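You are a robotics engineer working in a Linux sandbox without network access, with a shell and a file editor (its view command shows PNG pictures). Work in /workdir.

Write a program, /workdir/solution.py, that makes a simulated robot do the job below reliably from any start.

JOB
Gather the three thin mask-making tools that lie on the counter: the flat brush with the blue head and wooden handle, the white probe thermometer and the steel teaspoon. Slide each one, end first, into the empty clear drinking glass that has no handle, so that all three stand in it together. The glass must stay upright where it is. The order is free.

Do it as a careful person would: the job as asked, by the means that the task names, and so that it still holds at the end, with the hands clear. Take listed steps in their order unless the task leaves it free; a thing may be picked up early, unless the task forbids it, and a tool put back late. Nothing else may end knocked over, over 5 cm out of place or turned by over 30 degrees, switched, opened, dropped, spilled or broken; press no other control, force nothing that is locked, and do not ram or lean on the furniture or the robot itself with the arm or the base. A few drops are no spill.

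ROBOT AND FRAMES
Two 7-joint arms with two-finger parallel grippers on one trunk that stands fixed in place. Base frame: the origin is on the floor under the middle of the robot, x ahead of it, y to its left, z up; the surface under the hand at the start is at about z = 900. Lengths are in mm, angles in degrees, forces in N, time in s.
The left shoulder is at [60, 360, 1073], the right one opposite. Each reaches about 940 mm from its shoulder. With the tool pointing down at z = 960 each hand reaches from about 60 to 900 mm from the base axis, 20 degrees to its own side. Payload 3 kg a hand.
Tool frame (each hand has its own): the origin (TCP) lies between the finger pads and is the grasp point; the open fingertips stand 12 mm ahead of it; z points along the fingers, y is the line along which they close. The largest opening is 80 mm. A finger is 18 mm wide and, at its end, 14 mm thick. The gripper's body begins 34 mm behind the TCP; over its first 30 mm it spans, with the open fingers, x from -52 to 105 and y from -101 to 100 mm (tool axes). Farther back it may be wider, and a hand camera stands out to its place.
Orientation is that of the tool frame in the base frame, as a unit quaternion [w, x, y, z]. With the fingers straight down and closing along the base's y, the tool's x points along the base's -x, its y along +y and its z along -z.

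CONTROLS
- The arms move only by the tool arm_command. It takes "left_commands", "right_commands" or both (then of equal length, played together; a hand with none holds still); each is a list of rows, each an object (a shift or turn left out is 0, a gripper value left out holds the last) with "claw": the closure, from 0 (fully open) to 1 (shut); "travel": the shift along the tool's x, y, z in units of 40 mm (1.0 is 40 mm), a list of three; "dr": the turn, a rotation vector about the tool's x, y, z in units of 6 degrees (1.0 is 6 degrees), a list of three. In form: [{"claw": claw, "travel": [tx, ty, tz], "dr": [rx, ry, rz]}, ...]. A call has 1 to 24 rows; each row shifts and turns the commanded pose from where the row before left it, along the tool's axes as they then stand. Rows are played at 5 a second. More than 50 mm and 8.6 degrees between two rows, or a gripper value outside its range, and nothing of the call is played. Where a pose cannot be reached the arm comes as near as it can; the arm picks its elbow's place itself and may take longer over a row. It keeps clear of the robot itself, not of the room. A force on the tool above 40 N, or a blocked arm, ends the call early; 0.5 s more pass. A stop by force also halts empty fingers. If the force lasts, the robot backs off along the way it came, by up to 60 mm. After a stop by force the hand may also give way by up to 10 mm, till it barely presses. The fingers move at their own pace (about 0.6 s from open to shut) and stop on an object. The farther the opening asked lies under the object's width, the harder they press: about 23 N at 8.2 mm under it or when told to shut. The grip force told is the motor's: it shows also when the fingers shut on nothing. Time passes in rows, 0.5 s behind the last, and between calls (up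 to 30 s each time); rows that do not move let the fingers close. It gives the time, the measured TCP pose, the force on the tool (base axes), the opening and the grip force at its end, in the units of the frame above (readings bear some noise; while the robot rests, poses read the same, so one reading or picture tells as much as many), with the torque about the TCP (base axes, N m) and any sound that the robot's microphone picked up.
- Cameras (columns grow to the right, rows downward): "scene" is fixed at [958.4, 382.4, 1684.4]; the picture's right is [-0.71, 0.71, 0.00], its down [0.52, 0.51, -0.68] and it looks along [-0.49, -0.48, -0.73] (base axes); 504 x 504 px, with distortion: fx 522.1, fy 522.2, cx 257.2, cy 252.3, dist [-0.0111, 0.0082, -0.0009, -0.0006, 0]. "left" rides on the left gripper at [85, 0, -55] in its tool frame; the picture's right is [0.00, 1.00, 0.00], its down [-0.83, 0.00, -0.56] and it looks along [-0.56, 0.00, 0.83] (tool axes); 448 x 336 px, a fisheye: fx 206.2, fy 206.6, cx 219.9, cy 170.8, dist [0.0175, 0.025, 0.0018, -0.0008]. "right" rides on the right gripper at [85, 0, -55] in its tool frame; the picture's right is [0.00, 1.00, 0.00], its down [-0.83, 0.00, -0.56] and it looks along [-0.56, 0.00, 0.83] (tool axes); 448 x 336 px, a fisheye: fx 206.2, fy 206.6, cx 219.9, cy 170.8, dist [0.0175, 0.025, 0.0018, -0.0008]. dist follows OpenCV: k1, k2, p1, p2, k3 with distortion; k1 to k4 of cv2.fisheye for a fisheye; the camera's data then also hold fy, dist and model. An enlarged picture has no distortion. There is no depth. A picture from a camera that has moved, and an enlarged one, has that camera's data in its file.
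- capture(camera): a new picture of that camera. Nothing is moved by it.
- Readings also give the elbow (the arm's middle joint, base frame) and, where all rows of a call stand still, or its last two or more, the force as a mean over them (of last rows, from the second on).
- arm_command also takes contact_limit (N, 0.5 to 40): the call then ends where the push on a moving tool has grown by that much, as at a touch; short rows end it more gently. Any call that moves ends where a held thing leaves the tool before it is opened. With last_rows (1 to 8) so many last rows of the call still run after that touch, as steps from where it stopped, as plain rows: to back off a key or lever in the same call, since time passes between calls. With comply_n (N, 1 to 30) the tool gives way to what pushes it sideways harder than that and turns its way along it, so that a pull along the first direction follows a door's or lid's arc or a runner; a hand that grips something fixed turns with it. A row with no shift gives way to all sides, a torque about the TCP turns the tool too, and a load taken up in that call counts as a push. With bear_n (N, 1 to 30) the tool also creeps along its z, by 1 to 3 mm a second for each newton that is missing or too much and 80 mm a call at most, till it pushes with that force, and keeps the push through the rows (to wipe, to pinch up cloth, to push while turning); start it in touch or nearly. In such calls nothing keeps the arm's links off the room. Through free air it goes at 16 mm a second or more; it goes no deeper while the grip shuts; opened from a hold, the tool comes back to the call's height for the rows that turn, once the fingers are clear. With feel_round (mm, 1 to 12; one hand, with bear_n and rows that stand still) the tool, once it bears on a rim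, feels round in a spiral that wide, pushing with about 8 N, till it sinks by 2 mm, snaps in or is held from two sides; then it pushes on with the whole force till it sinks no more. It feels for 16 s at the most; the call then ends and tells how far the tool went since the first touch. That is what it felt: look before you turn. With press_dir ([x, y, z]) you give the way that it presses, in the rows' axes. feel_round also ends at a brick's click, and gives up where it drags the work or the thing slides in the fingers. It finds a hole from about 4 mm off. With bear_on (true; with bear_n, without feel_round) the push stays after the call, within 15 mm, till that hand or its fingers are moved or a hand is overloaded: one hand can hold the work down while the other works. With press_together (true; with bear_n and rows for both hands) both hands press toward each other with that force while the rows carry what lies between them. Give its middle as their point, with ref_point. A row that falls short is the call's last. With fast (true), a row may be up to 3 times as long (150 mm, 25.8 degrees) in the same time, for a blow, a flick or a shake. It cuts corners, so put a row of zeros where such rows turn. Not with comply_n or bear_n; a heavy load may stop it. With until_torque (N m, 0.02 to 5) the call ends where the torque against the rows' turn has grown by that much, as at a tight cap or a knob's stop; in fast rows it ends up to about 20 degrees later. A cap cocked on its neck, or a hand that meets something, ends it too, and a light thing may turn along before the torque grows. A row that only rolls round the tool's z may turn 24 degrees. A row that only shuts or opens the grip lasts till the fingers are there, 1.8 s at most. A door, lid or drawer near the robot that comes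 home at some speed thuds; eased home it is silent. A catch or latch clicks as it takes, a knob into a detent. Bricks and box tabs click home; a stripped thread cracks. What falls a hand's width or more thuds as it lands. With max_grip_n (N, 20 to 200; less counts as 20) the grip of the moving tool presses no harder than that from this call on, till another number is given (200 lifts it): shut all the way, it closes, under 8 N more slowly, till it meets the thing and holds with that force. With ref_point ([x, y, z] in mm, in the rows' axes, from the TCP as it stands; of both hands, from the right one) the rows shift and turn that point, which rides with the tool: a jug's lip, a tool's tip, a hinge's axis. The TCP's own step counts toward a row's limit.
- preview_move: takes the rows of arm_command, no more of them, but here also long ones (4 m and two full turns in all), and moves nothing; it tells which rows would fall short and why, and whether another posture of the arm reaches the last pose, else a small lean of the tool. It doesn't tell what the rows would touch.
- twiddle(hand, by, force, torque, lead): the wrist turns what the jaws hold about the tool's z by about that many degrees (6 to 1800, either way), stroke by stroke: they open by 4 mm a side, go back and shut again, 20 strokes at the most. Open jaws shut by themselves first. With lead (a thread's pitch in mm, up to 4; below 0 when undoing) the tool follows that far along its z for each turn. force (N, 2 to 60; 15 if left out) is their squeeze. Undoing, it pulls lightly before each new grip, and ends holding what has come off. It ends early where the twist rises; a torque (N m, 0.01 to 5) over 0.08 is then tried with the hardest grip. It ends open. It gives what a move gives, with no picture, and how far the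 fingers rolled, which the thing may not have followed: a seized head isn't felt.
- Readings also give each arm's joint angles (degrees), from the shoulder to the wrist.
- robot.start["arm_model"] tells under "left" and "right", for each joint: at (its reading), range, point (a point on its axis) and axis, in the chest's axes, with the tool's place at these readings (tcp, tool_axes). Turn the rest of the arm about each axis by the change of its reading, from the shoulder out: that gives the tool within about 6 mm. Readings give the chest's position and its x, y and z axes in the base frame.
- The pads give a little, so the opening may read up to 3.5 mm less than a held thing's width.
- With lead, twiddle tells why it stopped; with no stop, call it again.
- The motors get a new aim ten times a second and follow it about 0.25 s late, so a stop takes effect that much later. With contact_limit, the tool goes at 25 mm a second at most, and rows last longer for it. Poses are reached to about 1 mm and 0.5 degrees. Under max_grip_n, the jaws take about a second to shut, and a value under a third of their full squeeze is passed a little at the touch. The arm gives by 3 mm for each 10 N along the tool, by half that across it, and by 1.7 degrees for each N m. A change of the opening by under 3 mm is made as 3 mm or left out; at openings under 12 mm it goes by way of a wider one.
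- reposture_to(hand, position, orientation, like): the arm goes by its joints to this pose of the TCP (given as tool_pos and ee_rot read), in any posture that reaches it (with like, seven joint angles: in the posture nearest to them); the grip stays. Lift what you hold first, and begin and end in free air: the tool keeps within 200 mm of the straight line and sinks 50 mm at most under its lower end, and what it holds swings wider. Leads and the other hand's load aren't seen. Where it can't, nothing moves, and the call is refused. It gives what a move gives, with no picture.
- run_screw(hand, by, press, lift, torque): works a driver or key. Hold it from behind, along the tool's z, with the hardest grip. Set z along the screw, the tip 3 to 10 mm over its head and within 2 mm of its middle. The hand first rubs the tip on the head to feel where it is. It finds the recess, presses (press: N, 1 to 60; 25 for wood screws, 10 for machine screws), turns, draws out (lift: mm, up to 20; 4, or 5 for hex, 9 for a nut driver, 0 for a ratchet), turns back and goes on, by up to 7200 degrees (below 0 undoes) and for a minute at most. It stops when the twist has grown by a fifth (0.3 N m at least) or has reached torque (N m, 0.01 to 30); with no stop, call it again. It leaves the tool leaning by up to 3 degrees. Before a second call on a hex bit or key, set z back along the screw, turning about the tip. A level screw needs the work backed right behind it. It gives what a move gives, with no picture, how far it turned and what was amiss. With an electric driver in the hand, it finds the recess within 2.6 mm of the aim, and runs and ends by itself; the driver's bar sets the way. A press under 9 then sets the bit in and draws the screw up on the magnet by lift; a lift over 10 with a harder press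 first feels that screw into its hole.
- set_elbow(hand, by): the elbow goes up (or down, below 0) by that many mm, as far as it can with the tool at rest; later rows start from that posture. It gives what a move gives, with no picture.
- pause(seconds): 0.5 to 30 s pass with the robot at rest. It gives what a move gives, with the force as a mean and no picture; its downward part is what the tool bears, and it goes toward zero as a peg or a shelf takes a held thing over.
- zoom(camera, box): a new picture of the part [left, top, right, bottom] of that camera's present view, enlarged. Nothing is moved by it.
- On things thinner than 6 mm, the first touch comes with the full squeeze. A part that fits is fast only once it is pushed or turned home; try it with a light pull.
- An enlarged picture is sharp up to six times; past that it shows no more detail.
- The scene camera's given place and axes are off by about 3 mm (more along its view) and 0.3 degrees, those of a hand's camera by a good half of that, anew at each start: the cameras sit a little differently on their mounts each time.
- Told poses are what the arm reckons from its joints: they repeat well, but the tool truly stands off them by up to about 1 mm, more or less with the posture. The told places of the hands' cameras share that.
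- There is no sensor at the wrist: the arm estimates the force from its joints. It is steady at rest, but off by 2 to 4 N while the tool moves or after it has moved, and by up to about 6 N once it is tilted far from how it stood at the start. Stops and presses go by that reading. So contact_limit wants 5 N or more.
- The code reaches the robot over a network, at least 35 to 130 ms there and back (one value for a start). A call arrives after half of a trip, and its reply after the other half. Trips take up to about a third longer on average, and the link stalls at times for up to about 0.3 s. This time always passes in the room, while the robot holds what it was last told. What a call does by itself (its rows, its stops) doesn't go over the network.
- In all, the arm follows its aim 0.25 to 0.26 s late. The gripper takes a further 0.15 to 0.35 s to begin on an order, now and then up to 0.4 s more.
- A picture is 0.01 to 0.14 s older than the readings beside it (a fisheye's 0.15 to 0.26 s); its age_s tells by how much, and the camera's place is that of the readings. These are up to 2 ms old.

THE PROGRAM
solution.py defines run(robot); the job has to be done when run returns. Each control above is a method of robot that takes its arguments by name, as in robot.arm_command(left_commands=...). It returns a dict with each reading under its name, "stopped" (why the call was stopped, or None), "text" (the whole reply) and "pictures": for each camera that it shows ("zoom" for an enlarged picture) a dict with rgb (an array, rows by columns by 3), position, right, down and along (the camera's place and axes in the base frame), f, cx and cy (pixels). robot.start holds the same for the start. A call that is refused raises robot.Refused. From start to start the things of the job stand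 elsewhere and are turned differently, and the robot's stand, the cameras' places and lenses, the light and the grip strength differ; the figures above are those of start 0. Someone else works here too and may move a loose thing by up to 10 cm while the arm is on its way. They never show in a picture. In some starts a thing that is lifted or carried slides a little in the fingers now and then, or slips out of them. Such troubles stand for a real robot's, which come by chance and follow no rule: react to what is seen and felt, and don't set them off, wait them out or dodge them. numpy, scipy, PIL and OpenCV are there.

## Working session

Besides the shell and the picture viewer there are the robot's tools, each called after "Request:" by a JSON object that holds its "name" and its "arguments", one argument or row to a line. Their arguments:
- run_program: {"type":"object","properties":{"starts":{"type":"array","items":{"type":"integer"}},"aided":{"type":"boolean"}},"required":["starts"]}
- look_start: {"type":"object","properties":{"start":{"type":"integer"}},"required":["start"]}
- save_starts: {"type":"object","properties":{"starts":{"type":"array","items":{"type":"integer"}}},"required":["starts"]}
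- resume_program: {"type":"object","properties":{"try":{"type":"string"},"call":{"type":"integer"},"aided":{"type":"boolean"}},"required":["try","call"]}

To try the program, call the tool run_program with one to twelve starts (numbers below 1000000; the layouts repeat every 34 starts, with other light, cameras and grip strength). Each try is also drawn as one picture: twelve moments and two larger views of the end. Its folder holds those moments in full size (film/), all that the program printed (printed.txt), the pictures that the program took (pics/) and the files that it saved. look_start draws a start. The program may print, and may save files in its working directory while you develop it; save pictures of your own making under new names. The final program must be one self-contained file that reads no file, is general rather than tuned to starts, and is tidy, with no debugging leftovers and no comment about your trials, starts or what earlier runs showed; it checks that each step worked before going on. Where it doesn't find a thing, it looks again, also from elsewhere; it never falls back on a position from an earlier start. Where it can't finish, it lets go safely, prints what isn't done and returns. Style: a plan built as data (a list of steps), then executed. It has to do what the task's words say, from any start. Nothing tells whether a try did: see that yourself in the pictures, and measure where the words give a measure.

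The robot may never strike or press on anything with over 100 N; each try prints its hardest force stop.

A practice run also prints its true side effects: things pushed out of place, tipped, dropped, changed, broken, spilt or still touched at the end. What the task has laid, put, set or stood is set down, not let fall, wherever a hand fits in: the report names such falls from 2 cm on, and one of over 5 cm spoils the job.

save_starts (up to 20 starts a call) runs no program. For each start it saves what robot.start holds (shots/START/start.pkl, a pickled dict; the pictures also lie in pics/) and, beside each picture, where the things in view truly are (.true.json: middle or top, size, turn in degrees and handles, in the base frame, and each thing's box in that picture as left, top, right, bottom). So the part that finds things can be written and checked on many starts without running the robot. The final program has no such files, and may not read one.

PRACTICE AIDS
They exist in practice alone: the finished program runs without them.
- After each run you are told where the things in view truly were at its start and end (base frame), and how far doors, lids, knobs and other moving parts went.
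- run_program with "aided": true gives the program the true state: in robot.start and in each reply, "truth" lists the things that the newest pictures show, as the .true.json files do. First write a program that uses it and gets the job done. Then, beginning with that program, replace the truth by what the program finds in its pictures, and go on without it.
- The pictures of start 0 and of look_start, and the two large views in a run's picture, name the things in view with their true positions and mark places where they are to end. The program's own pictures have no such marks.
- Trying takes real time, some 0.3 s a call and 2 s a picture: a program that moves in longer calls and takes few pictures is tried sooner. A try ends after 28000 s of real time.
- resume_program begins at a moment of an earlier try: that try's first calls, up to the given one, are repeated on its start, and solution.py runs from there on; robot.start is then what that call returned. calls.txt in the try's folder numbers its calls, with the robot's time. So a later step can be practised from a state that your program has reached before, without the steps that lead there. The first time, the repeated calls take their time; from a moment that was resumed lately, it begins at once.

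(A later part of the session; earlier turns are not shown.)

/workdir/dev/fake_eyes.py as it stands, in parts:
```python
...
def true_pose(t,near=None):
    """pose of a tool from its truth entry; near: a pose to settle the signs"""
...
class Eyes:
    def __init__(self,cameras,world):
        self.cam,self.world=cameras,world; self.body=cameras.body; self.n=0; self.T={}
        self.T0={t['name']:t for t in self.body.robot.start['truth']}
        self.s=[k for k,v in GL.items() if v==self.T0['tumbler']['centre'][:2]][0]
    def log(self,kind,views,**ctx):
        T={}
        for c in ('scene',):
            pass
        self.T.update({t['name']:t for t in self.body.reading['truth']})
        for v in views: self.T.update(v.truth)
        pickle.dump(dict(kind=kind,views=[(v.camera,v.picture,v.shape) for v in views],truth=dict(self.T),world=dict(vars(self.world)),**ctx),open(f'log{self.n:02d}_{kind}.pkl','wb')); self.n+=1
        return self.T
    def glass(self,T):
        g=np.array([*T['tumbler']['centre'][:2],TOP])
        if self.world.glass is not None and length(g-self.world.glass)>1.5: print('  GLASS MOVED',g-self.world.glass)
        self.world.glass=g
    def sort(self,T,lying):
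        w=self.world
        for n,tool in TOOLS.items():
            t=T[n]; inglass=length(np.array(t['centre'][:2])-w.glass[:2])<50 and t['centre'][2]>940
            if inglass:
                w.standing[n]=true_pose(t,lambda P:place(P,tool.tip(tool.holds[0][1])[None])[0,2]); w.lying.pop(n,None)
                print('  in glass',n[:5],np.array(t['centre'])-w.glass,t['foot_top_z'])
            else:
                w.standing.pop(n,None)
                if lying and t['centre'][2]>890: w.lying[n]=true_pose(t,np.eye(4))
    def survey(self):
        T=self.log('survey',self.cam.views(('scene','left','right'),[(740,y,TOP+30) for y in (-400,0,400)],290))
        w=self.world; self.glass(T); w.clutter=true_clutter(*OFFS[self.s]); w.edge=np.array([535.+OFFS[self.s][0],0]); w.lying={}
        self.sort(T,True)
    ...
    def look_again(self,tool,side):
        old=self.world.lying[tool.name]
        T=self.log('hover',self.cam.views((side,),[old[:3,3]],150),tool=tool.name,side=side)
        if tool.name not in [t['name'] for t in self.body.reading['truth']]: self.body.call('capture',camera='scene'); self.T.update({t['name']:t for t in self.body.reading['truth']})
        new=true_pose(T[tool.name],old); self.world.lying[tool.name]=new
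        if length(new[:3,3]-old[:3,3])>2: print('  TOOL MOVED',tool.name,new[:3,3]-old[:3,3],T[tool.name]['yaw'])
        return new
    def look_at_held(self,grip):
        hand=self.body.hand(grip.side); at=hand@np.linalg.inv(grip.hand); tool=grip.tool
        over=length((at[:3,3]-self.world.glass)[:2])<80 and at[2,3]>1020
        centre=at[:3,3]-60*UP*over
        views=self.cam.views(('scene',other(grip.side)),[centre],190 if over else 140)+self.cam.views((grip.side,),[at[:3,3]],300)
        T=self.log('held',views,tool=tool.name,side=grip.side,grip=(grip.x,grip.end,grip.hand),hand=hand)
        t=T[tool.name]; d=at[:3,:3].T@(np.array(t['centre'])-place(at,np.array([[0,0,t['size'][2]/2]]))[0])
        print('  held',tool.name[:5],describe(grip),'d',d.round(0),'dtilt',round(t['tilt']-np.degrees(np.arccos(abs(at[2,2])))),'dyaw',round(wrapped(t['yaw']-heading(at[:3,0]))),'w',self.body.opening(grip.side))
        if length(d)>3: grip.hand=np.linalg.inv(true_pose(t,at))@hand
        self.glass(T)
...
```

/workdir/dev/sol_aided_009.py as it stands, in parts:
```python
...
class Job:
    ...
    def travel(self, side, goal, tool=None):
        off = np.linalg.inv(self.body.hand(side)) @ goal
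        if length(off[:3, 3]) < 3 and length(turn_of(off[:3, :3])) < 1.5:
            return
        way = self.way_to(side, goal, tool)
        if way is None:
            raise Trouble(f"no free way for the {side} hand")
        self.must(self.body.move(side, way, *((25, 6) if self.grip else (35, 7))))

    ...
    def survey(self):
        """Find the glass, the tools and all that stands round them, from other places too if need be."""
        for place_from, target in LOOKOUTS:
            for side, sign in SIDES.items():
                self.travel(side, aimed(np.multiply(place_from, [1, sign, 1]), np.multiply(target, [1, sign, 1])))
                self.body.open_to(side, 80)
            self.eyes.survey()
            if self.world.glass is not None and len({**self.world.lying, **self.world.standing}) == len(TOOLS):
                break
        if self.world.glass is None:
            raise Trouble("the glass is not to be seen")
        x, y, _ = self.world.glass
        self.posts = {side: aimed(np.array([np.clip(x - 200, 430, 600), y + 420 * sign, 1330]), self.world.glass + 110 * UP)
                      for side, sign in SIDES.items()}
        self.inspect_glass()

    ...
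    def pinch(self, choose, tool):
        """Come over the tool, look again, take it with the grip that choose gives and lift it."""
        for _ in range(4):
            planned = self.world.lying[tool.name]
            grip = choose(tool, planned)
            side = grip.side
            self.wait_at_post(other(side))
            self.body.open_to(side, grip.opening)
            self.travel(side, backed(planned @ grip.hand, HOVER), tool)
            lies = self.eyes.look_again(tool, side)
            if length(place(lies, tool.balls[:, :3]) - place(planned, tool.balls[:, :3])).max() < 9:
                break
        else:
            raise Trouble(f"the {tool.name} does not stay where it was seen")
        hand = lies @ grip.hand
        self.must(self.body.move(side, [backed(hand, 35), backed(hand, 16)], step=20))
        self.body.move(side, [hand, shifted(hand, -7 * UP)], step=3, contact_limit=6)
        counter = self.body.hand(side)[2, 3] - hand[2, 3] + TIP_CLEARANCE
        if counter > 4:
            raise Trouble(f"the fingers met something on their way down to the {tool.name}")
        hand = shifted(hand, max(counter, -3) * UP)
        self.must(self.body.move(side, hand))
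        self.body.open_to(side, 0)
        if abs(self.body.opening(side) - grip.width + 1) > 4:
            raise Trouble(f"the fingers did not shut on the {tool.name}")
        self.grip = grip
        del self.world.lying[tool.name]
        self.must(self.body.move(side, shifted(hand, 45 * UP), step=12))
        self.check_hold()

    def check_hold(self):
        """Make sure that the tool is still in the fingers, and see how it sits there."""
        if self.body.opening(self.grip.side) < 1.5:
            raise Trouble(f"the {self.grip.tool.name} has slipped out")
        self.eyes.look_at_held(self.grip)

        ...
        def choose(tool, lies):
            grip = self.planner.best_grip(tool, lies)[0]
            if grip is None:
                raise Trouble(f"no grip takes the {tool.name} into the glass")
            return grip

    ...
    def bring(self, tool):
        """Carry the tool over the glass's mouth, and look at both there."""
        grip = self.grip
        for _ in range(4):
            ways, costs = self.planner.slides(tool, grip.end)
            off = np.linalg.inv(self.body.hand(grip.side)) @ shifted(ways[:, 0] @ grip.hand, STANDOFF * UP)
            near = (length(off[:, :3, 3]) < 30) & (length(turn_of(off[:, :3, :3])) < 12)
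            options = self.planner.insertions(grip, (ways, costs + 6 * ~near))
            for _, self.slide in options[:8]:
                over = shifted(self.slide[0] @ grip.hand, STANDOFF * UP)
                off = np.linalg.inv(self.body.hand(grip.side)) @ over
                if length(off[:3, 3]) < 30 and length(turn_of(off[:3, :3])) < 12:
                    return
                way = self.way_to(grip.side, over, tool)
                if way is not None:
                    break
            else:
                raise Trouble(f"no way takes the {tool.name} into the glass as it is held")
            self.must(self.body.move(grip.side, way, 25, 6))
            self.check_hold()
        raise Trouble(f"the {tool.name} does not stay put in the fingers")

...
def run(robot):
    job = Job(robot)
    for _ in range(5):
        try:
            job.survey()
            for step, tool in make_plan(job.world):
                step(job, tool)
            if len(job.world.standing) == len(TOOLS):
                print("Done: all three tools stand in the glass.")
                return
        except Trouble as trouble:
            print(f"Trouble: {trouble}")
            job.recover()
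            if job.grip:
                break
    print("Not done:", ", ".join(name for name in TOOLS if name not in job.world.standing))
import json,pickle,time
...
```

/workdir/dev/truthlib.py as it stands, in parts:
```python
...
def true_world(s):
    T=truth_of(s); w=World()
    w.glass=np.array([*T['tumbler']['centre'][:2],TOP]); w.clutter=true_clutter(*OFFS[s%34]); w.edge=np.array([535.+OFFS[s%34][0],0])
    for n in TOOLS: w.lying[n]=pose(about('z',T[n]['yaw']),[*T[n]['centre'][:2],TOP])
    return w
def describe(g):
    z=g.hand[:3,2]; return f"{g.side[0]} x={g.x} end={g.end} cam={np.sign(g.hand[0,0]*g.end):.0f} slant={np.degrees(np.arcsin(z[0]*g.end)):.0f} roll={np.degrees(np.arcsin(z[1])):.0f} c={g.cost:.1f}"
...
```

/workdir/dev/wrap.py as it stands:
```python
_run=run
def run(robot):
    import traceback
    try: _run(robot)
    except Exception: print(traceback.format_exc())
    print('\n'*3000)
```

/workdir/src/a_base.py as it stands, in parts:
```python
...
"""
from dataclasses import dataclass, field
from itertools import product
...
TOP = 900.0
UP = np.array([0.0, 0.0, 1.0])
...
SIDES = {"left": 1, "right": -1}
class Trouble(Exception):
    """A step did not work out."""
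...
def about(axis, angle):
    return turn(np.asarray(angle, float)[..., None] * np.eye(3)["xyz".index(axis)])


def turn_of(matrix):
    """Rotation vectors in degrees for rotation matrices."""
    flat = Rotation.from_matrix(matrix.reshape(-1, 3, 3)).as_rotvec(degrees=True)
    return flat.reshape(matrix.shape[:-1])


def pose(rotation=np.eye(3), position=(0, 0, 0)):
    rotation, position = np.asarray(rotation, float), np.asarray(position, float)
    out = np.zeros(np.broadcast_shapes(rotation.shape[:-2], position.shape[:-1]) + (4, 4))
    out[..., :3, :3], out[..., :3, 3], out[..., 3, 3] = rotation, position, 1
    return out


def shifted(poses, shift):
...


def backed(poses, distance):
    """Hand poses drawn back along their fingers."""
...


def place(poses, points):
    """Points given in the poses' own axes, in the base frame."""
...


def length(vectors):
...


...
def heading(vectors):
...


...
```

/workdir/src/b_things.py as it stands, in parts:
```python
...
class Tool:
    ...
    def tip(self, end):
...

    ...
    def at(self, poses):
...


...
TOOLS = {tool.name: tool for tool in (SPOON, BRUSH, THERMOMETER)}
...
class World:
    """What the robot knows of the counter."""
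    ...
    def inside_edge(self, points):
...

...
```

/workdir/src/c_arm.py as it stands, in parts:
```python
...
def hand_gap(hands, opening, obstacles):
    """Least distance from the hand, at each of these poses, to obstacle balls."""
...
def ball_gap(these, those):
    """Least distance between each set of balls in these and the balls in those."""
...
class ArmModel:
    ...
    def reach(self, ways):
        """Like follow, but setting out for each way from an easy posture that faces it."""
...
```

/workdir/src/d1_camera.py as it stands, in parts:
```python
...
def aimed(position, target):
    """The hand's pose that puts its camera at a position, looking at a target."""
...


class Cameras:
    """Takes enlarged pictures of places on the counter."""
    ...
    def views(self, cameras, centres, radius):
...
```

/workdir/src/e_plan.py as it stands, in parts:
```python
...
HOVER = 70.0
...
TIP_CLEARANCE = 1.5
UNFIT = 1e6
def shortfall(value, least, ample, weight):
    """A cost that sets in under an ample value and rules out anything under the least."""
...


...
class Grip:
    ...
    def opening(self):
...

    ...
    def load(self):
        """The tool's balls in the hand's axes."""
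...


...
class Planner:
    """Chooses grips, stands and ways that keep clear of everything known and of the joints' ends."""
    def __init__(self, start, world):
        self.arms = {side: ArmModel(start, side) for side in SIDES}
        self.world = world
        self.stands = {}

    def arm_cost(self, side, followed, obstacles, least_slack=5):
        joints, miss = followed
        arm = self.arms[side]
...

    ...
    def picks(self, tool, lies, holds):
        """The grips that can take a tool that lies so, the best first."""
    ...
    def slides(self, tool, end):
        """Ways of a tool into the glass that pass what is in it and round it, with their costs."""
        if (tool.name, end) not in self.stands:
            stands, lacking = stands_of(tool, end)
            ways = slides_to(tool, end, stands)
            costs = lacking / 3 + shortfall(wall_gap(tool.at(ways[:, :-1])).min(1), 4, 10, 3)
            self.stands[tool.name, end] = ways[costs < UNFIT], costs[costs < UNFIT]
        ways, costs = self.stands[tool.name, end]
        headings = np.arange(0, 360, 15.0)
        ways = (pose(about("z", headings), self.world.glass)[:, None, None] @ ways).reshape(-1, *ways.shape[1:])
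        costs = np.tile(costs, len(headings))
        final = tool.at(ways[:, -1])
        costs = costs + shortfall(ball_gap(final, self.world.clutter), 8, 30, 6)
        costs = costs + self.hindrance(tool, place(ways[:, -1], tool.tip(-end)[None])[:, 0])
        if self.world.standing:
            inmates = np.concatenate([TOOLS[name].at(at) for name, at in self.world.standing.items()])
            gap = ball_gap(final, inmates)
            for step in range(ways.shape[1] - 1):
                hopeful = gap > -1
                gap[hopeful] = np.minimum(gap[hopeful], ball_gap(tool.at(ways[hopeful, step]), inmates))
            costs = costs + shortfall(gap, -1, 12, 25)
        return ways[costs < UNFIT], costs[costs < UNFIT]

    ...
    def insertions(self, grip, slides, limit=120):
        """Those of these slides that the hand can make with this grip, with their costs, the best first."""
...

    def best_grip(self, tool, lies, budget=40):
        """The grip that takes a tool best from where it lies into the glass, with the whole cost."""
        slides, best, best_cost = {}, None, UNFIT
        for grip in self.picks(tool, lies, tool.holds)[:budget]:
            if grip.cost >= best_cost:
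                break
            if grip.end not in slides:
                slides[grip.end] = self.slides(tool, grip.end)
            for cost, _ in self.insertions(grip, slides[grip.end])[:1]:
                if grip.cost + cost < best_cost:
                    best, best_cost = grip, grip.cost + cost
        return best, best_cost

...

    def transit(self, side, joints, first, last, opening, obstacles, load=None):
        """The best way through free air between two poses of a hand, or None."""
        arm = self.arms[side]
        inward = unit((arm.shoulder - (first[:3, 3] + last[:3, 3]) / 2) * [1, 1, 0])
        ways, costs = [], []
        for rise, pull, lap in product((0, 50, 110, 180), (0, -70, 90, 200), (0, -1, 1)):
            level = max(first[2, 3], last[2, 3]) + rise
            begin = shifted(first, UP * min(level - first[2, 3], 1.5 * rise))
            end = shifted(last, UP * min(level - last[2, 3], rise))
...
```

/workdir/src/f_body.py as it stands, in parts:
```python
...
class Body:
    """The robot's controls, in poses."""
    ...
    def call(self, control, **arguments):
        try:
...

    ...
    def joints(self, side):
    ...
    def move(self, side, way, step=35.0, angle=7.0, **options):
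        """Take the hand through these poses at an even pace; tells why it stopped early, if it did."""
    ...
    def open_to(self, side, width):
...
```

```bash
cd /workdir; cat > src/g_job.py <<'E'

# ---------------------------------------------------------------- the steps

STANDOFF = 30.0
ROUNDS = 14
LOOKOUTS = [((450, 260, 1350), (860, 260, TOP)), ((520, 560, 1350), (860, 400, TOP)), ((620, 190, 1380), (900, 230, TOP))]


def other(side):
    return "left" if side == "right" else "right"


def within(poses, goal, distance, angle):
    off = np.linalg.inv(poses) @ goal
    return (length(off[..., :3, 3]) < distance) & (length(turn_of(off[..., :3, :3])) < angle)


class Job:
    """The steps of the job. Each checks its outcome, and raises Trouble where that is amiss."""

    def __init__(self, robot):
        self.body = Body(robot)
        self.world = World()
        self.planner = Planner(robot.start, self.world)
        self.eyes = Eyes(Cameras(self.body, self.planner.arms), self.world)
        self.grip = None                # how the tool in the hand is held
        self.slide = None               # its way into the glass
        self.balks = 0                  # how often it has failed to go in with this grip
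        self.setbacks = Counter()       # tool's name: how often it has given trouble

    # -- moving

    def must(self, stopped):
        if stopped:
            raise Trouble(stopped)

    def note_arms(self):
        for side in SIDES:
            self.world.idle_arm[other(side)] = self.planner.arms[side].cover(self.body.joints(side))

    def holds(self, side):
        return self.grip is not None and self.grip.side == side

    def way_to(self, side, goal, tool=None):
        self.note_arms()
        return self.planner.transit(side, self.body.joints(side), self.body.hand(side), goal, self.body.opening(side),
                                    self.world.obstacles(side, tool), self.grip.load if self.holds(side) else None)

    def follow(self, side, way):
        self.must(self.body.move(side, way, *((25, 6) if self.holds(side) else (35, 7))))

    def travel(self, side, goal, tool=None):
        if not within(self.body.hand(side), goal, 3, 1.5):
            way = self.way_to(side, goal, tool)
            if way is None:
                raise Trouble(f"no free way for the {side} hand")
            self.follow(side, way)

    def stand_by(self, side, goal):
        """Bring an empty hand to a pose high over the counter, with the arm in an easy posture."""
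        arm, hand = self.planner.arms[side], self.body.hand(side)
        if not within(hand, goal, 3, 1.5):
            way = self.way_to(side, goal)
            self.follow(side, shifted(hand, (goal[2, 3] - hand[2, 3]) * UP) if way is None else way)
        easy = arm.reach(goal[None, None])[0][0, -1]
        if np.abs(self.body.joints(side) - easy).max() > 45:
            self.body.reposture(side, goal, easy)
        if self.body.opening(side) < 70:
            self.body.open_to(side, 80)

    def post(self, side):
        """Where a hand waits and watches the glass."""
        x, y, _ = self.world.glass
        return aimed(np.array([np.clip(x - 200, 430, 600), y + 420 * SIDES[side], 1330]), self.world.glass + 140 * UP)

    def wait_at_post(self, side):
        if not within(self.body.hand(side), self.post(side), 25, 5) or self.body.opening(side) < 70:
            self.stand_by(side, self.post(side))

    def lowest_first(self):
        return sorted(SIDES, key=lambda side: self.body.hand(side)[2, 3])

    # -- looking

    def survey(self):
        """Find the glass, the tools and all that stands round them, from other places too if need be."""
        self.eyes.forget()
        for lookout, target in LOOKOUTS:
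            for side in self.lowest_first():
                mirror = np.array([1, SIDES[side], 1])
                self.stand_by(side, aimed(lookout * mirror, target * mirror))
            self.eyes.survey()
            if self.world.glass is not None and len({**self.world.lying, **self.world.standing}) == len(TOOLS):
                break
        if self.world.glass is None:
            raise Trouble("the glass is not to be seen")
        self.inspect_glass()

    def inspect_glass(self):
        for side in self.lowest_first():
            self.wait_at_post(side)
        self.eyes.inspect_glass()
        self.note_arms()

    def check_hold(self):
        """Make sure that the tool is still in the fingers, and see how it sits there."""
        if self.body.opening(self.grip.side) < 1.5:
            raise Trouble(f"the {self.grip.tool.name} has slipped out")
        self.eyes.look_at_held(self.grip)

    # -- handling

    def straddle(self, grip):
        """Bring the open fingers down round the tool; tells whether it then lies between them."""
        side, tool = grip.side, grip.tool
        planned = self.world.lying[tool.name]
        self.wait_at_post(other(side))
        self.body.open_to(side, grip.opening)
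        self.travel(side, backed(planned @ grip.hand, HOVER), tool)
        lies = self.eyes.look_again(tool, side)
        if not within(lies, planned, 9, 6):
            return False
        hand = lies @ grip.hand
        self.must(self.body.move(side, [backed(hand, 40), backed(hand, 20)], step=20))
        self.body.move(side, [hand, shifted(hand, -7 * UP)], step=3, contact_limit=6)
        counter = self.body.hand(side)[2, 3] - hand[2, 3] + TIP_CLEARANCE
        if counter < 4:
            self.must(self.body.move(side, shifted(hand, max(counter, -3) * UP)))
            if within(self.eyes.look_again(tool, side) @ grip.hand, hand, 5, 5):
                return True
        self.must(self.body.move(side, backed(hand, HOVER), step=15))
        self.eyes.look_again(tool, side)
        return False

    def pinch(self, tool, choose):
        """Take a tool off the counter with the grip that choose gives for where it lies."""
        for _ in range(4):
            grip = choose(tool, self.world.lying[tool.name])
            if grip is None:
                raise Trouble(f"no grip suits the {tool.name} where it lies")
            if self.straddle(grip):
                break
        else:
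            raise Trouble(f"the fingers do not get round the {tool.name}")
        self.body.open_to(grip.side, 0)
        if not 0.5 * grip.width < self.body.opening(grip.side) < grip.width + 4:
            raise Trouble(f"the fingers did not shut on the {tool.name}")
        self.grip, self.balks = grip, 0
        del self.world.lying[tool.name]
        self.must(self.body.move(grip.side, shifted(self.body.hand(grip.side), 45 * UP), step=12))
        self.check_hold()

    def release(self):
        """Open the fingers and draw them back."""
        side, hand = self.grip.side, self.body.hand(self.grip.side)
        self.body.open_to(side, self.grip.opening)
        self.grip = None
        self.must(self.body.move(side, backed(hand, 45), step=8))
        self.must(self.body.move(side, backed(hand, HOVER), step=15))

    def take(self, tool):
        self.pinch(tool, self.planner.best_grip)

    def take_to_move(self, tool):
        self.pinch(tool, self.planner.shifting_grip)

    def lay_down(self, tool):
        """Lay the held tool on a free part of the counter, where it is good to take."""
        side = self.grip.side
        for lies in self.planner.best_rests(self.grip):
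            way = self.way_to(side, shifted(lies @ self.grip.hand, HOVER * UP), tool)
            if way is not None:
                break
        else:
            raise Trouble(f"there is no free place for the {tool.name}")
        self.follow(side, way)
        self.check_hold()
        hand = lies @ self.grip.hand
        self.must(self.body.move(side, [shifted(hand, HOVER * UP), shifted(hand, 25 * UP)], step=12, angle=4))
        self.body.move(side, shifted(hand, -10 * UP), step=3, contact_limit=6)
        self.world.lying[tool.name] = lies
        self.release()
        self.eyes.look_again(tool, side)

    def bring(self, tool):
        """Carry the tool over the glass's mouth, and look at both there."""
        grip, side = self.grip, self.grip.side
        self.balks += 1
        for _ in range(5):
            ways, costs = self.planner.slides(tool, grip.end)
            near = within(shifted(ways[:, 0] @ grip.hand, STANDOFF * UP), self.body.hand(side), 30, 12)
            for _, self.slide in self.planner.insertions(grip, (ways, costs + 6 * ~near))[:8]:
                over = shifted(self.slide[0] @ grip.hand, STANDOFF * UP)
                if within(over, self.body.hand(side), 30, 12):
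                    return
                way = self.way_to(side, over, tool)
                if way is not None:
                    break
            else:
                raise Trouble(f"no way takes the {tool.name} into the glass as it is held")
            self.follow(side, way)
            self.check_hold()
        raise Trouble(f"the {tool.name} does not stay put in the fingers")

    def slide_in(self, tool):
        """Slide the tool down till its end is felt on the glass's floor; draw it out again if it is held up."""
        side, way = self.grip.side, self.slide @ self.grip.hand
        over = shifted(way[0], STANDOFF * UP)
        self.must(self.body.move(side, [over, way[0]], step=12, angle=4))
        self.body.move(side, [*way[1:], shifted(way[-1], -6 * UP)], step=5, angle=2, contact_limit=6)
        self.body.call("pause", seconds=0.5)
        height = self.body.hand(side)[2, 3]
        if self.body.opening(side) < 1.5:
            raise Trouble(f"the {tool.name} has slipped out")
        if height > way[-1, 2, 3] + 12:
            self.planner.barred.append((tool, self.slide[-1]))
            self.must(self.body.move(side, [*way[way[:, 2, 3] > height][::-1], over], step=8, angle=3))
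            raise Trouble(f"the {tool.name} was held up on its way into the glass")

    def let_go(self, tool):
        self.world.standing[tool.name] = self.body.hand(self.grip.side) @ np.linalg.inv(self.grip.hand)
        self.release()

    def confirm(self, tool):
        expected = set(self.world.standing)
        self.inspect_glass()
        missing = expected - set(self.world.standing)
        if missing:
            raise Trouble(f"the {' and the '.join(missing)} cannot be seen to stand in the glass")

    def recover(self):
        """After trouble: feel whether the tool is still held, and draw empty hands back from what they were at."""
        self.body.call("pause", seconds=1)
        if self.grip and self.body.opening(self.grip.side) < 1.5:
            self.grip = None
        for side in SIDES:
            hand = self.body.hand(side)
            if self.holds(side) or hand[2, 3] > TOP + 260:
                continue
            self.body.open_to(side, max(self.body.opening(side), 45))
            self.body.move(side, backed(hand, HOVER), step=12)


def make_plan(job):
    """The steps that are left, as pairs of a step and the tool that it is for."""
    insert = [Job.bring, Job.slide_in, Job.let_go, Job.confirm]
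    plan = []
    if job.grip:
        afresh = [Job.lay_down, Job.take] if job.balks >= 2 else []
        plan += [(step, job.grip.tool) for step in afresh + insert]
    waiting = [tool for tool in TOOLS.values() if tool.name in job.world.lying]
    for tool in sorted(waiting, key=lambda tool: job.setbacks[tool.name] // 3):
        awkward = not plan and job.planner.best_grip(tool, job.world.lying[tool.name]) is None
        move_first = [Job.take_to_move, Job.lay_down] if awkward else []
        plan += [(step, tool) for step in move_first + [Job.take] + insert]
    return plan


def run(robot):
    job = Job(robot)
    for _ in range(ROUNDS):
        tool = None
        try:
            if job.grip:
                job.check_hold()
            else:
                job.survey()
            for step, tool in make_plan(job):
                step(job, tool)
            if len(job.world.standing) == len(TOOLS):
                print("Done: all three tools stand in the glass.")
                return
        except Trouble as trouble:
            print(f"Trouble: {trouble}")
            job.setbacks[tool and tool.name] += 1
            job.recover()
    print("Not done:", ", ".join(name for name in TOOLS if name not in job.world.standing))
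E
python3 - <<'E'
import re
p='/workdir/src/a_base.py'; s=open(p).read()
s=s.replace("from dataclasses import","from collections import Counter\nfrom dataclasses import"); open(p,'w').write(s)
p='/workdir/src/f_body.py'; s=open(p).read()
s+='''
    def reposture(self, side, goal, joints):
        x, y, z, w = Rotation.from_matrix(goal[:3, :3]).as_quat().tolist()
        self.call("reposture_to", hand=side, position=goal[:3, 3].tolist(), orientation=[w, x, y, z], like=joints.tolist())
'''
open(p,'w').write(s)
p='/workdir/src/e_plan.py'; s=open(p).read()
s=s.replace('''        self.stands = {}

''','''        self.stands = {}
        self.barred = []        # tools and stands that they could not be slid down to

''')
s=s.replace('''        if self.world.standing:
            inmates''','''        for failed, stand in self.barred:
            if failed is tool:
                costs = costs + shortfall(length(final[..., :3] - tool.at(stand)[:, :3]).mean(-1), 5, 30, 12)
        if self.world.standing:
            inmates''')
a=s.index('    def best_grip'); b=s.index('    def transit')
s=s[:a]+'''    def best_grip(self, tool, lies):
        """The grip that takes a tool best from where it lies into the glass, with the whole cost in it; or None."""
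        slides, best = {}, None
        for grip in self.picks(tool, lies, tool.holds)[:40]:
            if best and grip.cost >= best.cost:
                break
            if grip.end not in slides:
                slides[grip.end] = self.slides(tool, grip.end)
            for cost, _ in self.insertions(grip, slides[grip.end])[:1]:
                grip.cost += cost
                best = grip if best is None or grip.cost < best.cost else best
        return best

    def shifting_grip(self, tool, lies):
        """The best grip for moving a tool to another place on the counter, or None."""
        holds = [(x, end, 0) for x, end, cost in tool.holds if cost < 10] + [(x, end, 6) for x in tool.shifts for end in (1, -1)]
        return next((grip for grip in self.picks(tool, lies, holds)[:10] if self.rests(grip)), None)

    def rests(self, grip):
        """Free places on the counter where the held tool can be laid: the best one for each way that it may point."""
        arm, obstacles = self.arms[grip.side], self.world.obstacles(grip.side, grip.tool)
        spots = np.array(list(product(self.world.edge[0] + np.arange(60, 270, 40), np.arange(-450, 451, 50), [TOP])), float)
        found = []
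        for yaw in range(0, 360, 30):
            places = pose(about("z", yaw), spots)
            cover, apart = grip.tool.at(places), length(spots - self.world.glass)
            costs = (shortfall(ball_gap(cover, obstacles), 30, 59, 6) + shortfall(apart, 150, 260, 12)
                     + shortfall(self.world.inside_edge(cover[..., :3]).min(-1), 20, 70, 6)
                     + shortfall(hand_gap(places @ grip.hand, grip.opening, obstacles), 15, 50, 6)
                     + (apart + length(spots - arm.shoulder)) / 60)
            order = np.argsort(costs)[:12]
            ways = np.stack([shifted(places[order] @ grip.hand, height * UP) for height in (HOVER, 0)], 1)
            costs = costs[order] + self.arm_cost(grip.side, arm.reach(ways), obstacles)
            found.append((costs.min(), places[order[costs.argmin()]]))
        return sorted((rest for rest in found if rest[0] < UNFIT), key=lambda rest: rest[0])

    def best_rests(self, grip):
        """Places to lay the held tool, those first from which it goes best into the glass."""
        def whole_cost(rest):
            again = self.best_grip(grip.tool, rest[1])
            return rest[0] + (again.cost if again else UNFIT)

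        return [lies for _, lies in sorted(self.rests(grip)[:6], key=whole_cost)]

'''+s[b:]
open(p,'w').write(s)
p='/workdir/dev/fake_eyes.py'; s=open(p).read()
s=s.replace("    def survey(self):\n","    def forget(self): pass\n    def survey(self):\n")
s=s.replace("self.cam.views(('scene','left','right'),[(740,y,TOP+30) for y in (-400,0,400)],290))","self.cam.views(('scene',),[(740,y,TOP+30) for y in (-360,0,360)],290)+[v for sd,k in SIDES.items() for v in self.cam.views((sd,),[(730,k*y,TOP+30) for y in (-70,200,470)],270)])")
s=s.replace("w.standing[n]=true_pose(t,lambda P:place(P,tool.tip(tool.holds[0][1])[None])[0,2])","e=self.ends.get(n,tool.holds[0][1]); w.standing[n]=true_pose(t,lambda P:place(P,tool.tip(e)[None])[0,2])")
s=s.replace("self.n=0; self.T={}","self.n=0; self.T={}; self.ends={}")
s=s.replace("tool=grip.tool\n","tool=grip.tool; self.ends[tool.name]=grip.end\n")
s=s.replace("self.cam.views((side,),[old[:3,3]],150)","self.cam.views((side,),[old[:3,3]],190)")
s=s.replace("world=dict(vars(self.world)),","world=dict(vars(self.world)),joints={sd:self.body.joints(sd) for sd in SIDES},")
open(p,'w').write(s)
E
cat > dev/mk_aided.sh <<'E'
cd /workdir; cat src/a_base.py src/b_things.py src/c_arm.py src/d1_camera.py src/e_plan.py src/f_body.py src/g_job.py dev/truthlib.py dev/fake_eyes.py dev/wrap.py > solution.py
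E
sh dev/mk_aided.sh; cat > dev/t3.py <<'E'
import sys; sys.path.insert(0,'/workdir')
from solution import *
for s in map(int,sys.argv[1:]):
    st=pickle.load(open(f'/workdir/shots/{s}/start.pkl','rb')); w=true_world(s); P=Planner(st,w)
    for tool in TOOLS.values():
        t0=time.time(); g=P.best_grip(tool,w.lying[tool.name])
        if g is None:
            g=P.shifting_grip(tool,w.lying[tool.name]); print(s,tool.name[:5],'SHIFT',g and describe(g))
            if g is None: continue
            r=P.best_rests(g)[0]; print('   rest',r[:2,3],heading(r[:3,0])); w.lying[tool.name]=r; g=P.best_grip(tool,r)
        print(s,tool.name[:5],describe(g),round(time.time()-t0,1))
        w.standing[tool.name]=P.insertions(g,P.slides(tool,g.end))[0][1][-1]; del w.lying[tool.name]
E
python3 dev/t3.py 7 8 11 28
```

```text
7 teasp l x=50 end=-1 cam=1 slant=-0 roll=0 c=3.5 5.9
7 flat  r x=53 end=-1 cam=1 slant=10 roll=0 c=5.1 16.0
7 probe l x=30 end=-1 cam=1 slant=30 roll=0 c=39.6 2.6
8 teasp l x=50 end=-1 cam=-1 slant=10 roll=0 c=3.6 5.6
8 flat  r x=53 end=-1 cam=-1 slant=-12 roll=-5 c=15.5 5.8
8 probe r x=-60 end=1 cam=-1 slant=20 roll=0 c=11.5 10.1
11 teasp l x=50 end=-1 cam=1 slant=-0 roll=-4 c=8.9 2.2
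11 flat  r x=53 end=-1 cam=-1 slant=10 roll=0 c=1.9 5.3
11 probe r x=-60 end=1 cam=1 slant=0 roll=-11 c=20.4 6.0
28 teasp l x=50 end=-1 cam=-1 slant=10 roll=0 c=4.1 9.4
28 flat  r x=-50 end=1 cam=1 slant=10 roll=0 c=15.7 8.6
28 probe r x=-80 end=1 cam=1 slant=30 roll=-5 c=19.5 2.8
```

Request:
{"name": "run_program", "arguments": {
  "starts": [7,8,11,28,10,13,14,16],
  "aided": true
}}

```text
start 7: the program ran to its end; ended at 242 s after 141 calls; force stops 0; side effects: none; picture: runs/013_start7/film.png
truly, at the start (base frame, mm): flat brush middle [658.0, -264.0, 906.0], turned 179.0 degrees; tumbler middle [734.0, 118.0, 946.0], turned 14.0 degrees; probe thermometer middle [632.0, 11.0, 907.0], turned 172.0 degrees; teaspoon middle [611.0, 415.0, 907.0], turned 30.0 degrees
truly, at the end (base frame, mm): flat brush middle [767.0, 115.0, 999.0], turned 13.0 degrees; tumbler middle [733.0, 118.0, 946.0], turned 14.0 degrees; probe thermometer middle [753.0, 92.0, 991.0], turned 147.0 degrees; teaspoon middle [743.0, 130.0, 970.0], turned 10.0 degrees
truly, parts that move: left cupboard door turns from 0 (shut) to 108 (open) degrees: 0 at the start, 0 to 0 on the way, 0 at the end; blender speed dial turns from 0 (shut) to 100 (open) degrees: 0 at the start, 0 to 0 on the way, 0 at the end; inner ring knob turns from 0 (shut) to 150 (open) degrees: 0 at the start, 0 to 0 on the way, 0 at the end; right cupboard door turns from 0 (shut) to 108 (open) degrees: 0 at the start, 0 to 0 on the way, 0 at the end

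start 8: the program ran to its end; ended at 286 s after 178 calls; force stops 0; side effects: none; picture: runs/013_start8/film.png
truly, at the start (base frame, mm): flat brush middle [808.0, -54.0, 906.0], turned 92.0 degrees; tumbler middle [655.0, 38.0, 946.0], turned -159.0 degrees; probe thermometer middle [725.0, -306.0, 907.0], turned -49.0 degrees; teaspoon middle [627.0, 337.0, 907.0], turned -121.0 degrees; blender lid middle [855.0, 250.0, 922.0], turned -90.0 degrees; blender jug middle [961.0, -167.0, 1011.0], turned -15.0 degrees; inner ring knob middle [921.0, -394.0, 958.0], turned to 0.0 degrees (shut 0.0, open 150.0)
truly, at the end (base frame, mm): flat brush middle [649.0, 4.0, 997.0], turned -113.0 degrees; tumbler middle [655.0, 38.0, 946.0], turned -159.0 degrees; probe thermometer middle [687.0, 33.0, 990.0], turned 152.0 degrees; teaspoon middle [649.0, 48.0, 969.0], turned 85.0 degrees
truly, parts that move: inner ring knob turns from 0 (shut) to 150 (open) degrees: 0 at the start, 0 to 0 on the way, 0 at the end; left cupboard door turns from 0 (shut) to 108 (open) degrees: 0 at the start, 0 to 0 on the way, 0 at the end; blender speed dial turns from 0 (shut) to 100 (open) degrees: 0 at the start, 0 to 0 on the way, 0 at the end

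start 11: the program ran to its end; ended at 162 s after 101 calls; force stops 0; side effects: none; picture: runs/013_start11/film.png
truly, at the start (base frame, mm): flat brush middle [574.0, -294.0, 906.0], turned -103.0 degrees; tumbler middle [581.0, -35.0, 946.0], turned 127.0 degrees; probe thermometer middle [777.0, -92.0, 907.0], turned 97.0 degrees; teaspoon middle [715.0, 217.0, 907.0], turned 52.0 degrees
truly, at the end (base frame, mm): flat brush middle [589.0, -2.0, 998.0], turned 61.0 degrees; tumbler middle [581.0, -35.0, 946.0], turned 127.0 degrees; probe thermometer middle [557.0, -18.0, 989.0], turned -45.0 degrees; teaspoon middle [588.0, -45.0, 969.0], turned -80.0 degrees
truly, parts that move: blender speed dial turns from 0 (shut) to 100 (open) degrees: 0 at the start, 0 to 0 on the way, 0 at the end; left cupboard door turns from 0 (shut) to 108 (open) degrees: 0 at the start, 0 to 0 on the way, 0 at the end; inner ring knob turns from 0 (shut) to 150 (open) degrees: 0 at the start, 0 to 0 on the way, 0 at the end

start 28: the program ran to its end; ended at 169 s after 104 calls; force stops 0; side effects: none; picture: runs/013_start28/film.png
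truly, at the start (base frame, mm): flat brush middle [682.0, -149.0, 906.0], turned 2.0 degrees; tumbler middle [714.0, -61.0, 946.0], turned 27.0 degrees; probe thermometer middle [865.0, -145.0, 907.0], turned 86.0 degrees; teaspoon middle [705.0, 219.0, 907.0], turned -149.0 degrees; blender lid middle [905.0, 200.0, 922.0], turned -90.0 degrees
truly, at the end (base frame, mm): flat brush middle [681.0, -70.0, 1009.0], turned -5.0 degrees; tumbler middle [714.0, -61.0, 946.0], turned 26.0 degrees; probe thermometer middle [737.0, -87.0, 992.0], turned 103.0 degrees; teaspoon middle [717.0, -50.0, 969.0], turned 41.0 degrees
truly, parts that move: left cupboard door turns from 0 (shut) to 108 (open) degrees: 0 at the start, 0 to 0 on the way, 0 at the end; right cupboard door turns from 0 (shut) to 108 (open) degrees: 0 at the start, 0 to 0 on the way, 0 at the end; inner ring knob turns from 0 (shut) to 150 (open) degrees: 0 at the start, 0 to 0 on the way, 0 at the end

start 10: the program ran to its end; ended at 159 s after 101 calls; force stops 0; side effects: none; picture: runs/013_start10/film.png
truly, at the start (base frame, mm): flat brush middle [653.0, -138.0, 906.0], turned 81.0 degrees; tumbler middle [878.0, -14.0, 946.0], turned 104.0 degrees; probe thermometer middle [861.0, -283.0, 907.0], turned -79.0 degrees; teaspoon middle [707.0, 258.0, 907.0], turned 3.0 degrees; blender lid middle [905.0, 250.0, 922.0], turned -90.0 degrees
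truly, at the end (base frame, mm): flat brush middle [849.0, 6.0, 998.0], turned 130.0 degrees; tumbler middle [876.0, -15.0, 946.0], turned 104.0 degrees; probe thermometer middle [888.0, -44.0, 989.0], turned 99.0 degrees; teaspoon middle [883.0, -1.0, 970.0], turned 25.0 degrees
truly, parts that move: left cupboard door turns from 0 (shut) to 108 (open) degrees: 0 at the start, 0 to 0 on the way, 0 at the end; blender speed dial turns from 0 (shut) to 100 (open) degrees: 0 at the start, 0 to 0 on the way, 0 at the end; inner ring knob turns from 0 (shut) to 150 (open) degrees: 0 at the start, 0 to 0 on the way, 0 at the end; right cupboard door turns from 0 (shut) to 108 (open) degrees: 0 at the start, 0 to 0 on the way, 0 at the end

start 13: the program ran to its end; ended at 184 s after 109 calls; force stops 0; side effects: none; picture: runs/013_start13/film.png
truly, at the start (base frame, mm): flat brush middle [616.0, -10.0, 906.0], turned 90.0 degrees; tumbler middle [694.0, -76.0, 946.0], turned 95.0 degrees; probe thermometer middle [652.0, -308.0, 907.0], turned 119.0 degrees; teaspoon middle [516.0, 307.0, 907.0], turned 69.0 degrees; blender lid middle [805.0, 300.0, 922.0], turned -90.0 degrees
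truly, at the end (base frame, mm): flat brush middle [690.0, -40.0, 998.0], turned 82.0 degrees; tumbler middle [693.0, -74.0, 946.0], turned 95.0 degrees; probe thermometer middle [662.0, -78.0, 989.0], turned -3.0 degrees; teaspoon middle [706.0, -76.0, 969.0], turned -46.0 degrees
truly, parts that move: left cupboard door turns from 0 (shut) to 108 (open) degrees: 0 at the start, 0 to 0 on the way, 0 at the end; inner ring knob turns from 0 (shut) to 150 (open) degrees: 0 at the start, 0 to 0 on the way, 0 at the end; right cupboard door turns from 0 (shut) to 108 (open) degrees: 0 at the start, 0 to 0 on the way, 0 at the end; outer ring knob turns from 0 (shut) to 150 (open) degrees: 0 at the start, 0 to 0 on the way, 0 at the end

start 14: the program ran to its end; ended at 224 s after 142 calls; force stops 0; side effects: none; picture: runs/013_start14/film.png
truly, at the start (base frame, mm): flat brush middle [626.0, -63.0, 906.0], turned 4.0 degrees; tumbler middle [786.0, -165.0, 946.0], turned 122.0 degrees; probe thermometer middle [586.0, -311.0, 907.0], turned -90.0 degrees; teaspoon middle [599.0, 353.0, 907.0], turned 106.0 degrees
truly, at the end (base frame, mm): flat brush middle [816.0, -154.0, 1000.0], turned 42.0 degrees; tumbler middle [786.0, -165.0, 946.0], turned 122.0 degrees; probe thermometer middle [791.0, -134.0, 989.0], turned -117.0 degrees; teaspoon middle [793.0, -148.0, 971.0], turned 23.0 degrees
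truly, parts that move: left cupboard door turns from 0 (shut) to 108 (open) degrees: 0 at the start, 0 to 0 on the way, 0 at the end; inner ring knob turns from 0 (shut) to 150 (open) degrees: 0 at the start, 0 to 0 on the way, 0 at the end; right cupboard door turns from 0 (shut) to 108 (open) degrees: 0 at the start, 0 to 0 on the way, 0 at the end

start 16: the program ran to its end; ended at 167 s after 102 calls; force stops 0; side effects: none; picture: runs/013_start16/film.png
truly, at the start (base frame, mm): flat brush middle [782.0, -264.0, 906.0], turned 83.0 degrees; tumbler middle [701.0, 77.0, 946.0], turned 163.0 degrees; probe thermometer middle [621.0, -103.0, 907.0], turned 93.0 degrees; teaspoon middle [623.0, 422.0, 907.0], turned 59.0 degrees
truly, at the end (base frame, mm): flat brush middle [677.0, 101.0, 998.0], turned 117.0 degrees; tumbler middle [700.0, 75.0, 946.0], turned 164.0 degrees; probe thermometer middle [685.0, 48.0, 988.0], turned 49.0 degrees; teaspoon middle [712.0, 76.0, 969.0], turned -24.0 degrees
truly, parts that move: left cupboard door turns from 0 (shut) to 108 (open) degrees: 0 at the start, 0 to 0 on the way, 0 at the end; inner ring knob turns from 0 (shut) to 150 (open) degrees: 0 at the start, 0 to 0 on the way, 0 at the end; right cupboard door turns from 0 (shut) to 108 (open) degrees: 0 at the start, 0 to 0 on the way, 0 at the end
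```

```bash
cd /workdir; for s in 7 8 11 28 10 13 14 16; do echo "== $s $(grep -c reposture runs/013_start$s/calls.txt)"; grep . runs/013_start$s/printed.txt | grep -v 'in glass' | cut -c1-170 | head -60; done
```

```text
== 7 0
  held teasp l x=50 end=-1 cam=1 slant=-0 roll=0 c=3.5 d [-1.  0.  0.] dtilt 1 dyaw 0 w 27.3
  held teasp l x=50 end=-1 cam=1 slant=-0 roll=0 c=3.5 d [-0.  1.  1.] dtilt 0 dyaw 1 w 27.3
  held flat  r x=53 end=-1 cam=1 slant=10 roll=0 c=8.5 d [-0.  0. -3.] dtilt 3 dyaw 0 w 35.4
  held flat  r x=53 end=-1 cam=1 slant=10 roll=0 c=8.5 d [ 0.  1. -8.] dtilt 8 dyaw -25 w 35.4
Trouble: no grip suits the probe thermometer where it lies
  held probe l x=5 end=1 cam=1 slant=0 roll=0 c=6.0 d [ 0. -0.  1.] dtilt 0 dyaw 0 w 2.7
  held probe l x=5 end=1 cam=1 slant=0 roll=0 c=6.0 d [-0. -0.  1.] dtilt 5 dyaw 0 w 2.3
  held probe l x=-60 end=1 cam=-1 slant=10 roll=0 c=21.5 d [1. 1. 1.] dtilt 0 dyaw 0 w 23.1
  held probe l x=-60 end=1 cam=-1 slant=10 roll=0 c=21.5 d [ 1. -0. -5.] dtilt 2 dyaw -3 w 23.1
Done: all three tools stand in the glass.
== 8 1
  held teasp l x=50 end=-1 cam=-1 slant=10 roll=0 c=3.6 d [0. 0. 0.] dtilt 0 dyaw 0 w 27.8
Trouble: stopped in row 10 (left hand): the held thing left the tool; the commanded pose is now the measured one
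  held teasp l x=50 end=-1 cam=-1 slant=10 roll=0 c=3.6 d [-0. -0. -1.] dtilt 18 dyaw 0 w 26.6
  held teasp l x=50 end=-1 cam=-1 slant=10 roll=0 c=3.6 d [-0.  0.  0.] dtilt -4 dyaw 0 w 26.6
Trouble: the teaspoon has slipped out
  held flat  l x=53 end=-1 cam=1 slant=30 roll=4 c=21.8 d [-2.  1.  1.] dtilt 0 dyaw 0 w 35.1
  held flat  l x=53 end=-1 cam=1 slant=30 roll=4 c=21.8 d [-2. -0.  1.] dtilt -1 dyaw 3 w 35.1
  TOOL MOVED probe thermometer [58. -2.  0.] -49.0
Trouble: stopped in row 4 (right hand): the held thing left the tool; the commanded pose is now the measured one
  held probe r x=-80 end=1 cam=1 slant=30 roll=0 c=12.4 d [-0.  1.  0.] dtilt 0 dyaw 1 w 23.3
  held probe r x=-80 end=1 cam=1 slant=30 roll=0 c=12.4 d [  0.   0. -13.] dtilt 7 dyaw -12 w 23.3
Done: all three tools stand in the glass.
== 11 0
  held teasp l x=50 end=-1 cam=1 slant=-0 roll=-4 c=8.9 d [-1. -1. -1.] dtilt 1 dyaw 0 w 27.4
  held teasp l x=50 end=-1 cam=1 slant=-0 roll=-4 c=8.9 d [-0. -0. -1.] dtilt 0 dyaw 2 w 27.4
  held flat  r x=53 end=-1 cam=-1 slant=10 roll=0 c=3.1 d [0. 0. 1.] dtilt 0 dyaw 0 w 35.6
  held flat  r x=53 end=-1 cam=-1 slant=10 roll=0 c=3.1 d [ 1.  1. -0.] dtilt 0 dyaw 0 w 35.6
  held probe r x=-42 end=1 cam=1 slant=0 roll=0 c=16.2 d [ 0.  0. -0.] dtilt 0 dyaw 0 w 23.2
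  held probe r x=-42 end=1 cam=1 slant=0 roll=0 c=16.2 d [-1. -0. -0.] dtilt 0 dyaw 0 w 23.2
Done: all three tools stand in the glass.
== 28 0
  held teasp l x=50 end=-1 cam=-1 slant=10 roll=0 c=4.1 d [0. 1. 0.] dtilt 0 dyaw 0 w 27.4
  held teasp l x=50 end=-1 cam=-1 slant=10 roll=0 c=4.1 d [ 1. -1.  1.] dtilt 0 dyaw 0 w 27.4
  held flat  r x=-75 end=1 cam=1 slant=20 roll=0 c=23.6 d [-0.  0.  0.] dtilt 1 dyaw 0 w 16.5
  held flat  r x=-75 end=1 cam=1 slant=20 roll=0 c=23.6 d [ -6.   0. -22.] dtilt 14 dyaw 62 w 16.5
  held flat  r x=-75 end=1 cam=1 slant=34 roll=-4 c=23.6 d [ 1. -0.  1.] dtilt 0 dyaw 9 w 16.5
  held probe r x=-80 end=1 cam=1 slant=30 roll=-5 c=15.4 d [ 0.  0. -0.] dtilt 1 dyaw 0 w 23.5
  held probe r x=-80 end=1 cam=1 slant=30 roll=-5 c=15.4 d [-1.  1. -5.] dtilt 36 dyaw -4 w 23.2
Done: all three tools stand in the glass.
== 10 0
  held teasp l x=50 end=-1 cam=1 slant=-0 roll=0 c=4.2 d [-0. -1.  0.] dtilt 1 dyaw 0 w 27.6
  held teasp l x=50 end=-1 cam=1 slant=-0 roll=0 c=4.2 d [-1.  1.  1.] dtilt 0 dyaw 0 w 27.6
  GLASS MOVED [-2. -1.  0.]
  held flat  r x=53 end=-1 cam=1 slant=20 roll=0 c=11.0 d [ 1. -1. -0.] dtilt 0 dyaw 1 w 35.6
  held flat  r x=53 end=-1 cam=1 slant=20 roll=0 c=11.0 d [ 1. -0.  0.] dtilt 0 dyaw 1 w 35.6
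  held probe r x=-60 end=1 cam=-1 slant=10 roll=11 c=20.0 d [ 0. -0. -1.] dtilt 5 dyaw 0 w 23.1
  held probe r x=-60 end=1 cam=-1 slant=10 roll=11 c=20.0 d [ 2. -0. -3.] dtilt -3 dyaw -3 w 22.9
Done: all three tools stand in the glass.
== 13 0
  TOOL MOVED teaspoon [ 22. -55.   0.] 66.0
  held teasp l x=50 end=-1 cam=1 slant=-0 roll=0 c=3.8 d [-0.  0.  0.] dtilt 5 dyaw 0 w 27.4
  held teasp l x=50 end=-1 cam=1 slant=-0 roll=0 c=3.8 d [-0.  0.  1.] dtilt -1 dyaw 0 w 27.4
  GLASS MOVED [-1.  2.  0.]
  held flat  l x=53 end=-1 cam=-1 slant=20 roll=0 c=6.1 d [-1.  0. -0.] dtilt 0 dyaw 0 w 35.5
  held flat  l x=53 end=-1 cam=-1 slant=20 roll=0 c=6.1 d [-0. -1. -0.] dtilt -1 dyaw 0 w 35.5
  held probe r x=-60 end=1 cam=1 slant=20 roll=0 c=8.3 d [-0.  1. -1.] dtilt 0 dyaw 0 w 23.4
  held probe r x=-60 end=1 cam=1 slant=20 roll=0 c=8.3 d [ 1. -1. -1.] dtilt -1 dyaw -1 w 23.4
Done: all three tools stand in the glass.
== 14 0
  TOOL MOVED teaspoon [ 18. -73.   0.] 106.0
  held teasp l x=50 end=-1 cam=-1 slant=10 roll=0 c=5.2 d [ 1. -1.  1.] dtilt 0 dyaw 0 w 27.5
Trouble: stopped in row 5 (left hand): the held thing left the tool; the commanded pose is now the measured one
  held teasp l x=50 end=-1 cam=1 slant=-0 roll=0 c=4.4 d [-1. -0.  0.] dtilt 1 dyaw 1 w 27.2
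  held teasp l x=50 end=-1 cam=1 slant=-0 roll=0 c=4.4 d [ 0. -1.  0.] dtilt -1 dyaw 1 w 27.2
  held flat  r x=53 end=-1 cam=1 slant=10 roll=0 c=10.0 d [-0.  1.  1.] dtilt 0 dyaw 0 w 35.4
  held flat  r x=53 end=-1 cam=1 slant=10 roll=0 c=10.0 d [-0.  1. -0.] dtilt -1 dyaw 1 w 35.4
  held probe r x=-60 end=1 cam=1 slant=20 roll=0 c=12.7 d [ 0. -1.  0.] dtilt 0 dyaw 0 w 23.1
  held probe r x=-60 end=1 cam=1 slant=20 roll=0 c=12.7 d [ 1. -0. -7.] dtilt 4 dyaw 13 w 23.1
Done: all three tools stand in the glass.
== 16 1
  held teasp l x=50 end=-1 cam=1 slant=-0 roll=0 c=3.4 d [ 0. -0. -1.] dtilt 1 dyaw 0 w 27.5
  held teasp l x=50 end=-1 cam=1 slant=-0 roll=0 c=3.4 d [ 1. -0. -4.] dtilt 5 dyaw 4 w 27.5
  held flat  r x=53 end=-1 cam=1 slant=10 roll=0 c=4.8 d [-0. -0.  0.] dtilt 0 dyaw 0 w 35.7
  held flat  r x=53 end=-1 cam=1 slant=10 roll=0 c=4.8 d [-1. -0.  0.] dtilt 0 dyaw -1 w 35.7
  GLASS MOVED [ 0. -2.  0.]
  held probe r x=-60 end=1 cam=1 slant=30 roll=0 c=12.3 d [ 0. -0.  1.] dtilt 0 dyaw 0 w 23.5
  held probe r x=-60 end=1 cam=1 slant=30 roll=0 c=12.3 d [ -1.   1. -10.] dtilt 6 dyaw 18 w 23.3
Done: all three tools stand in the glass.
```

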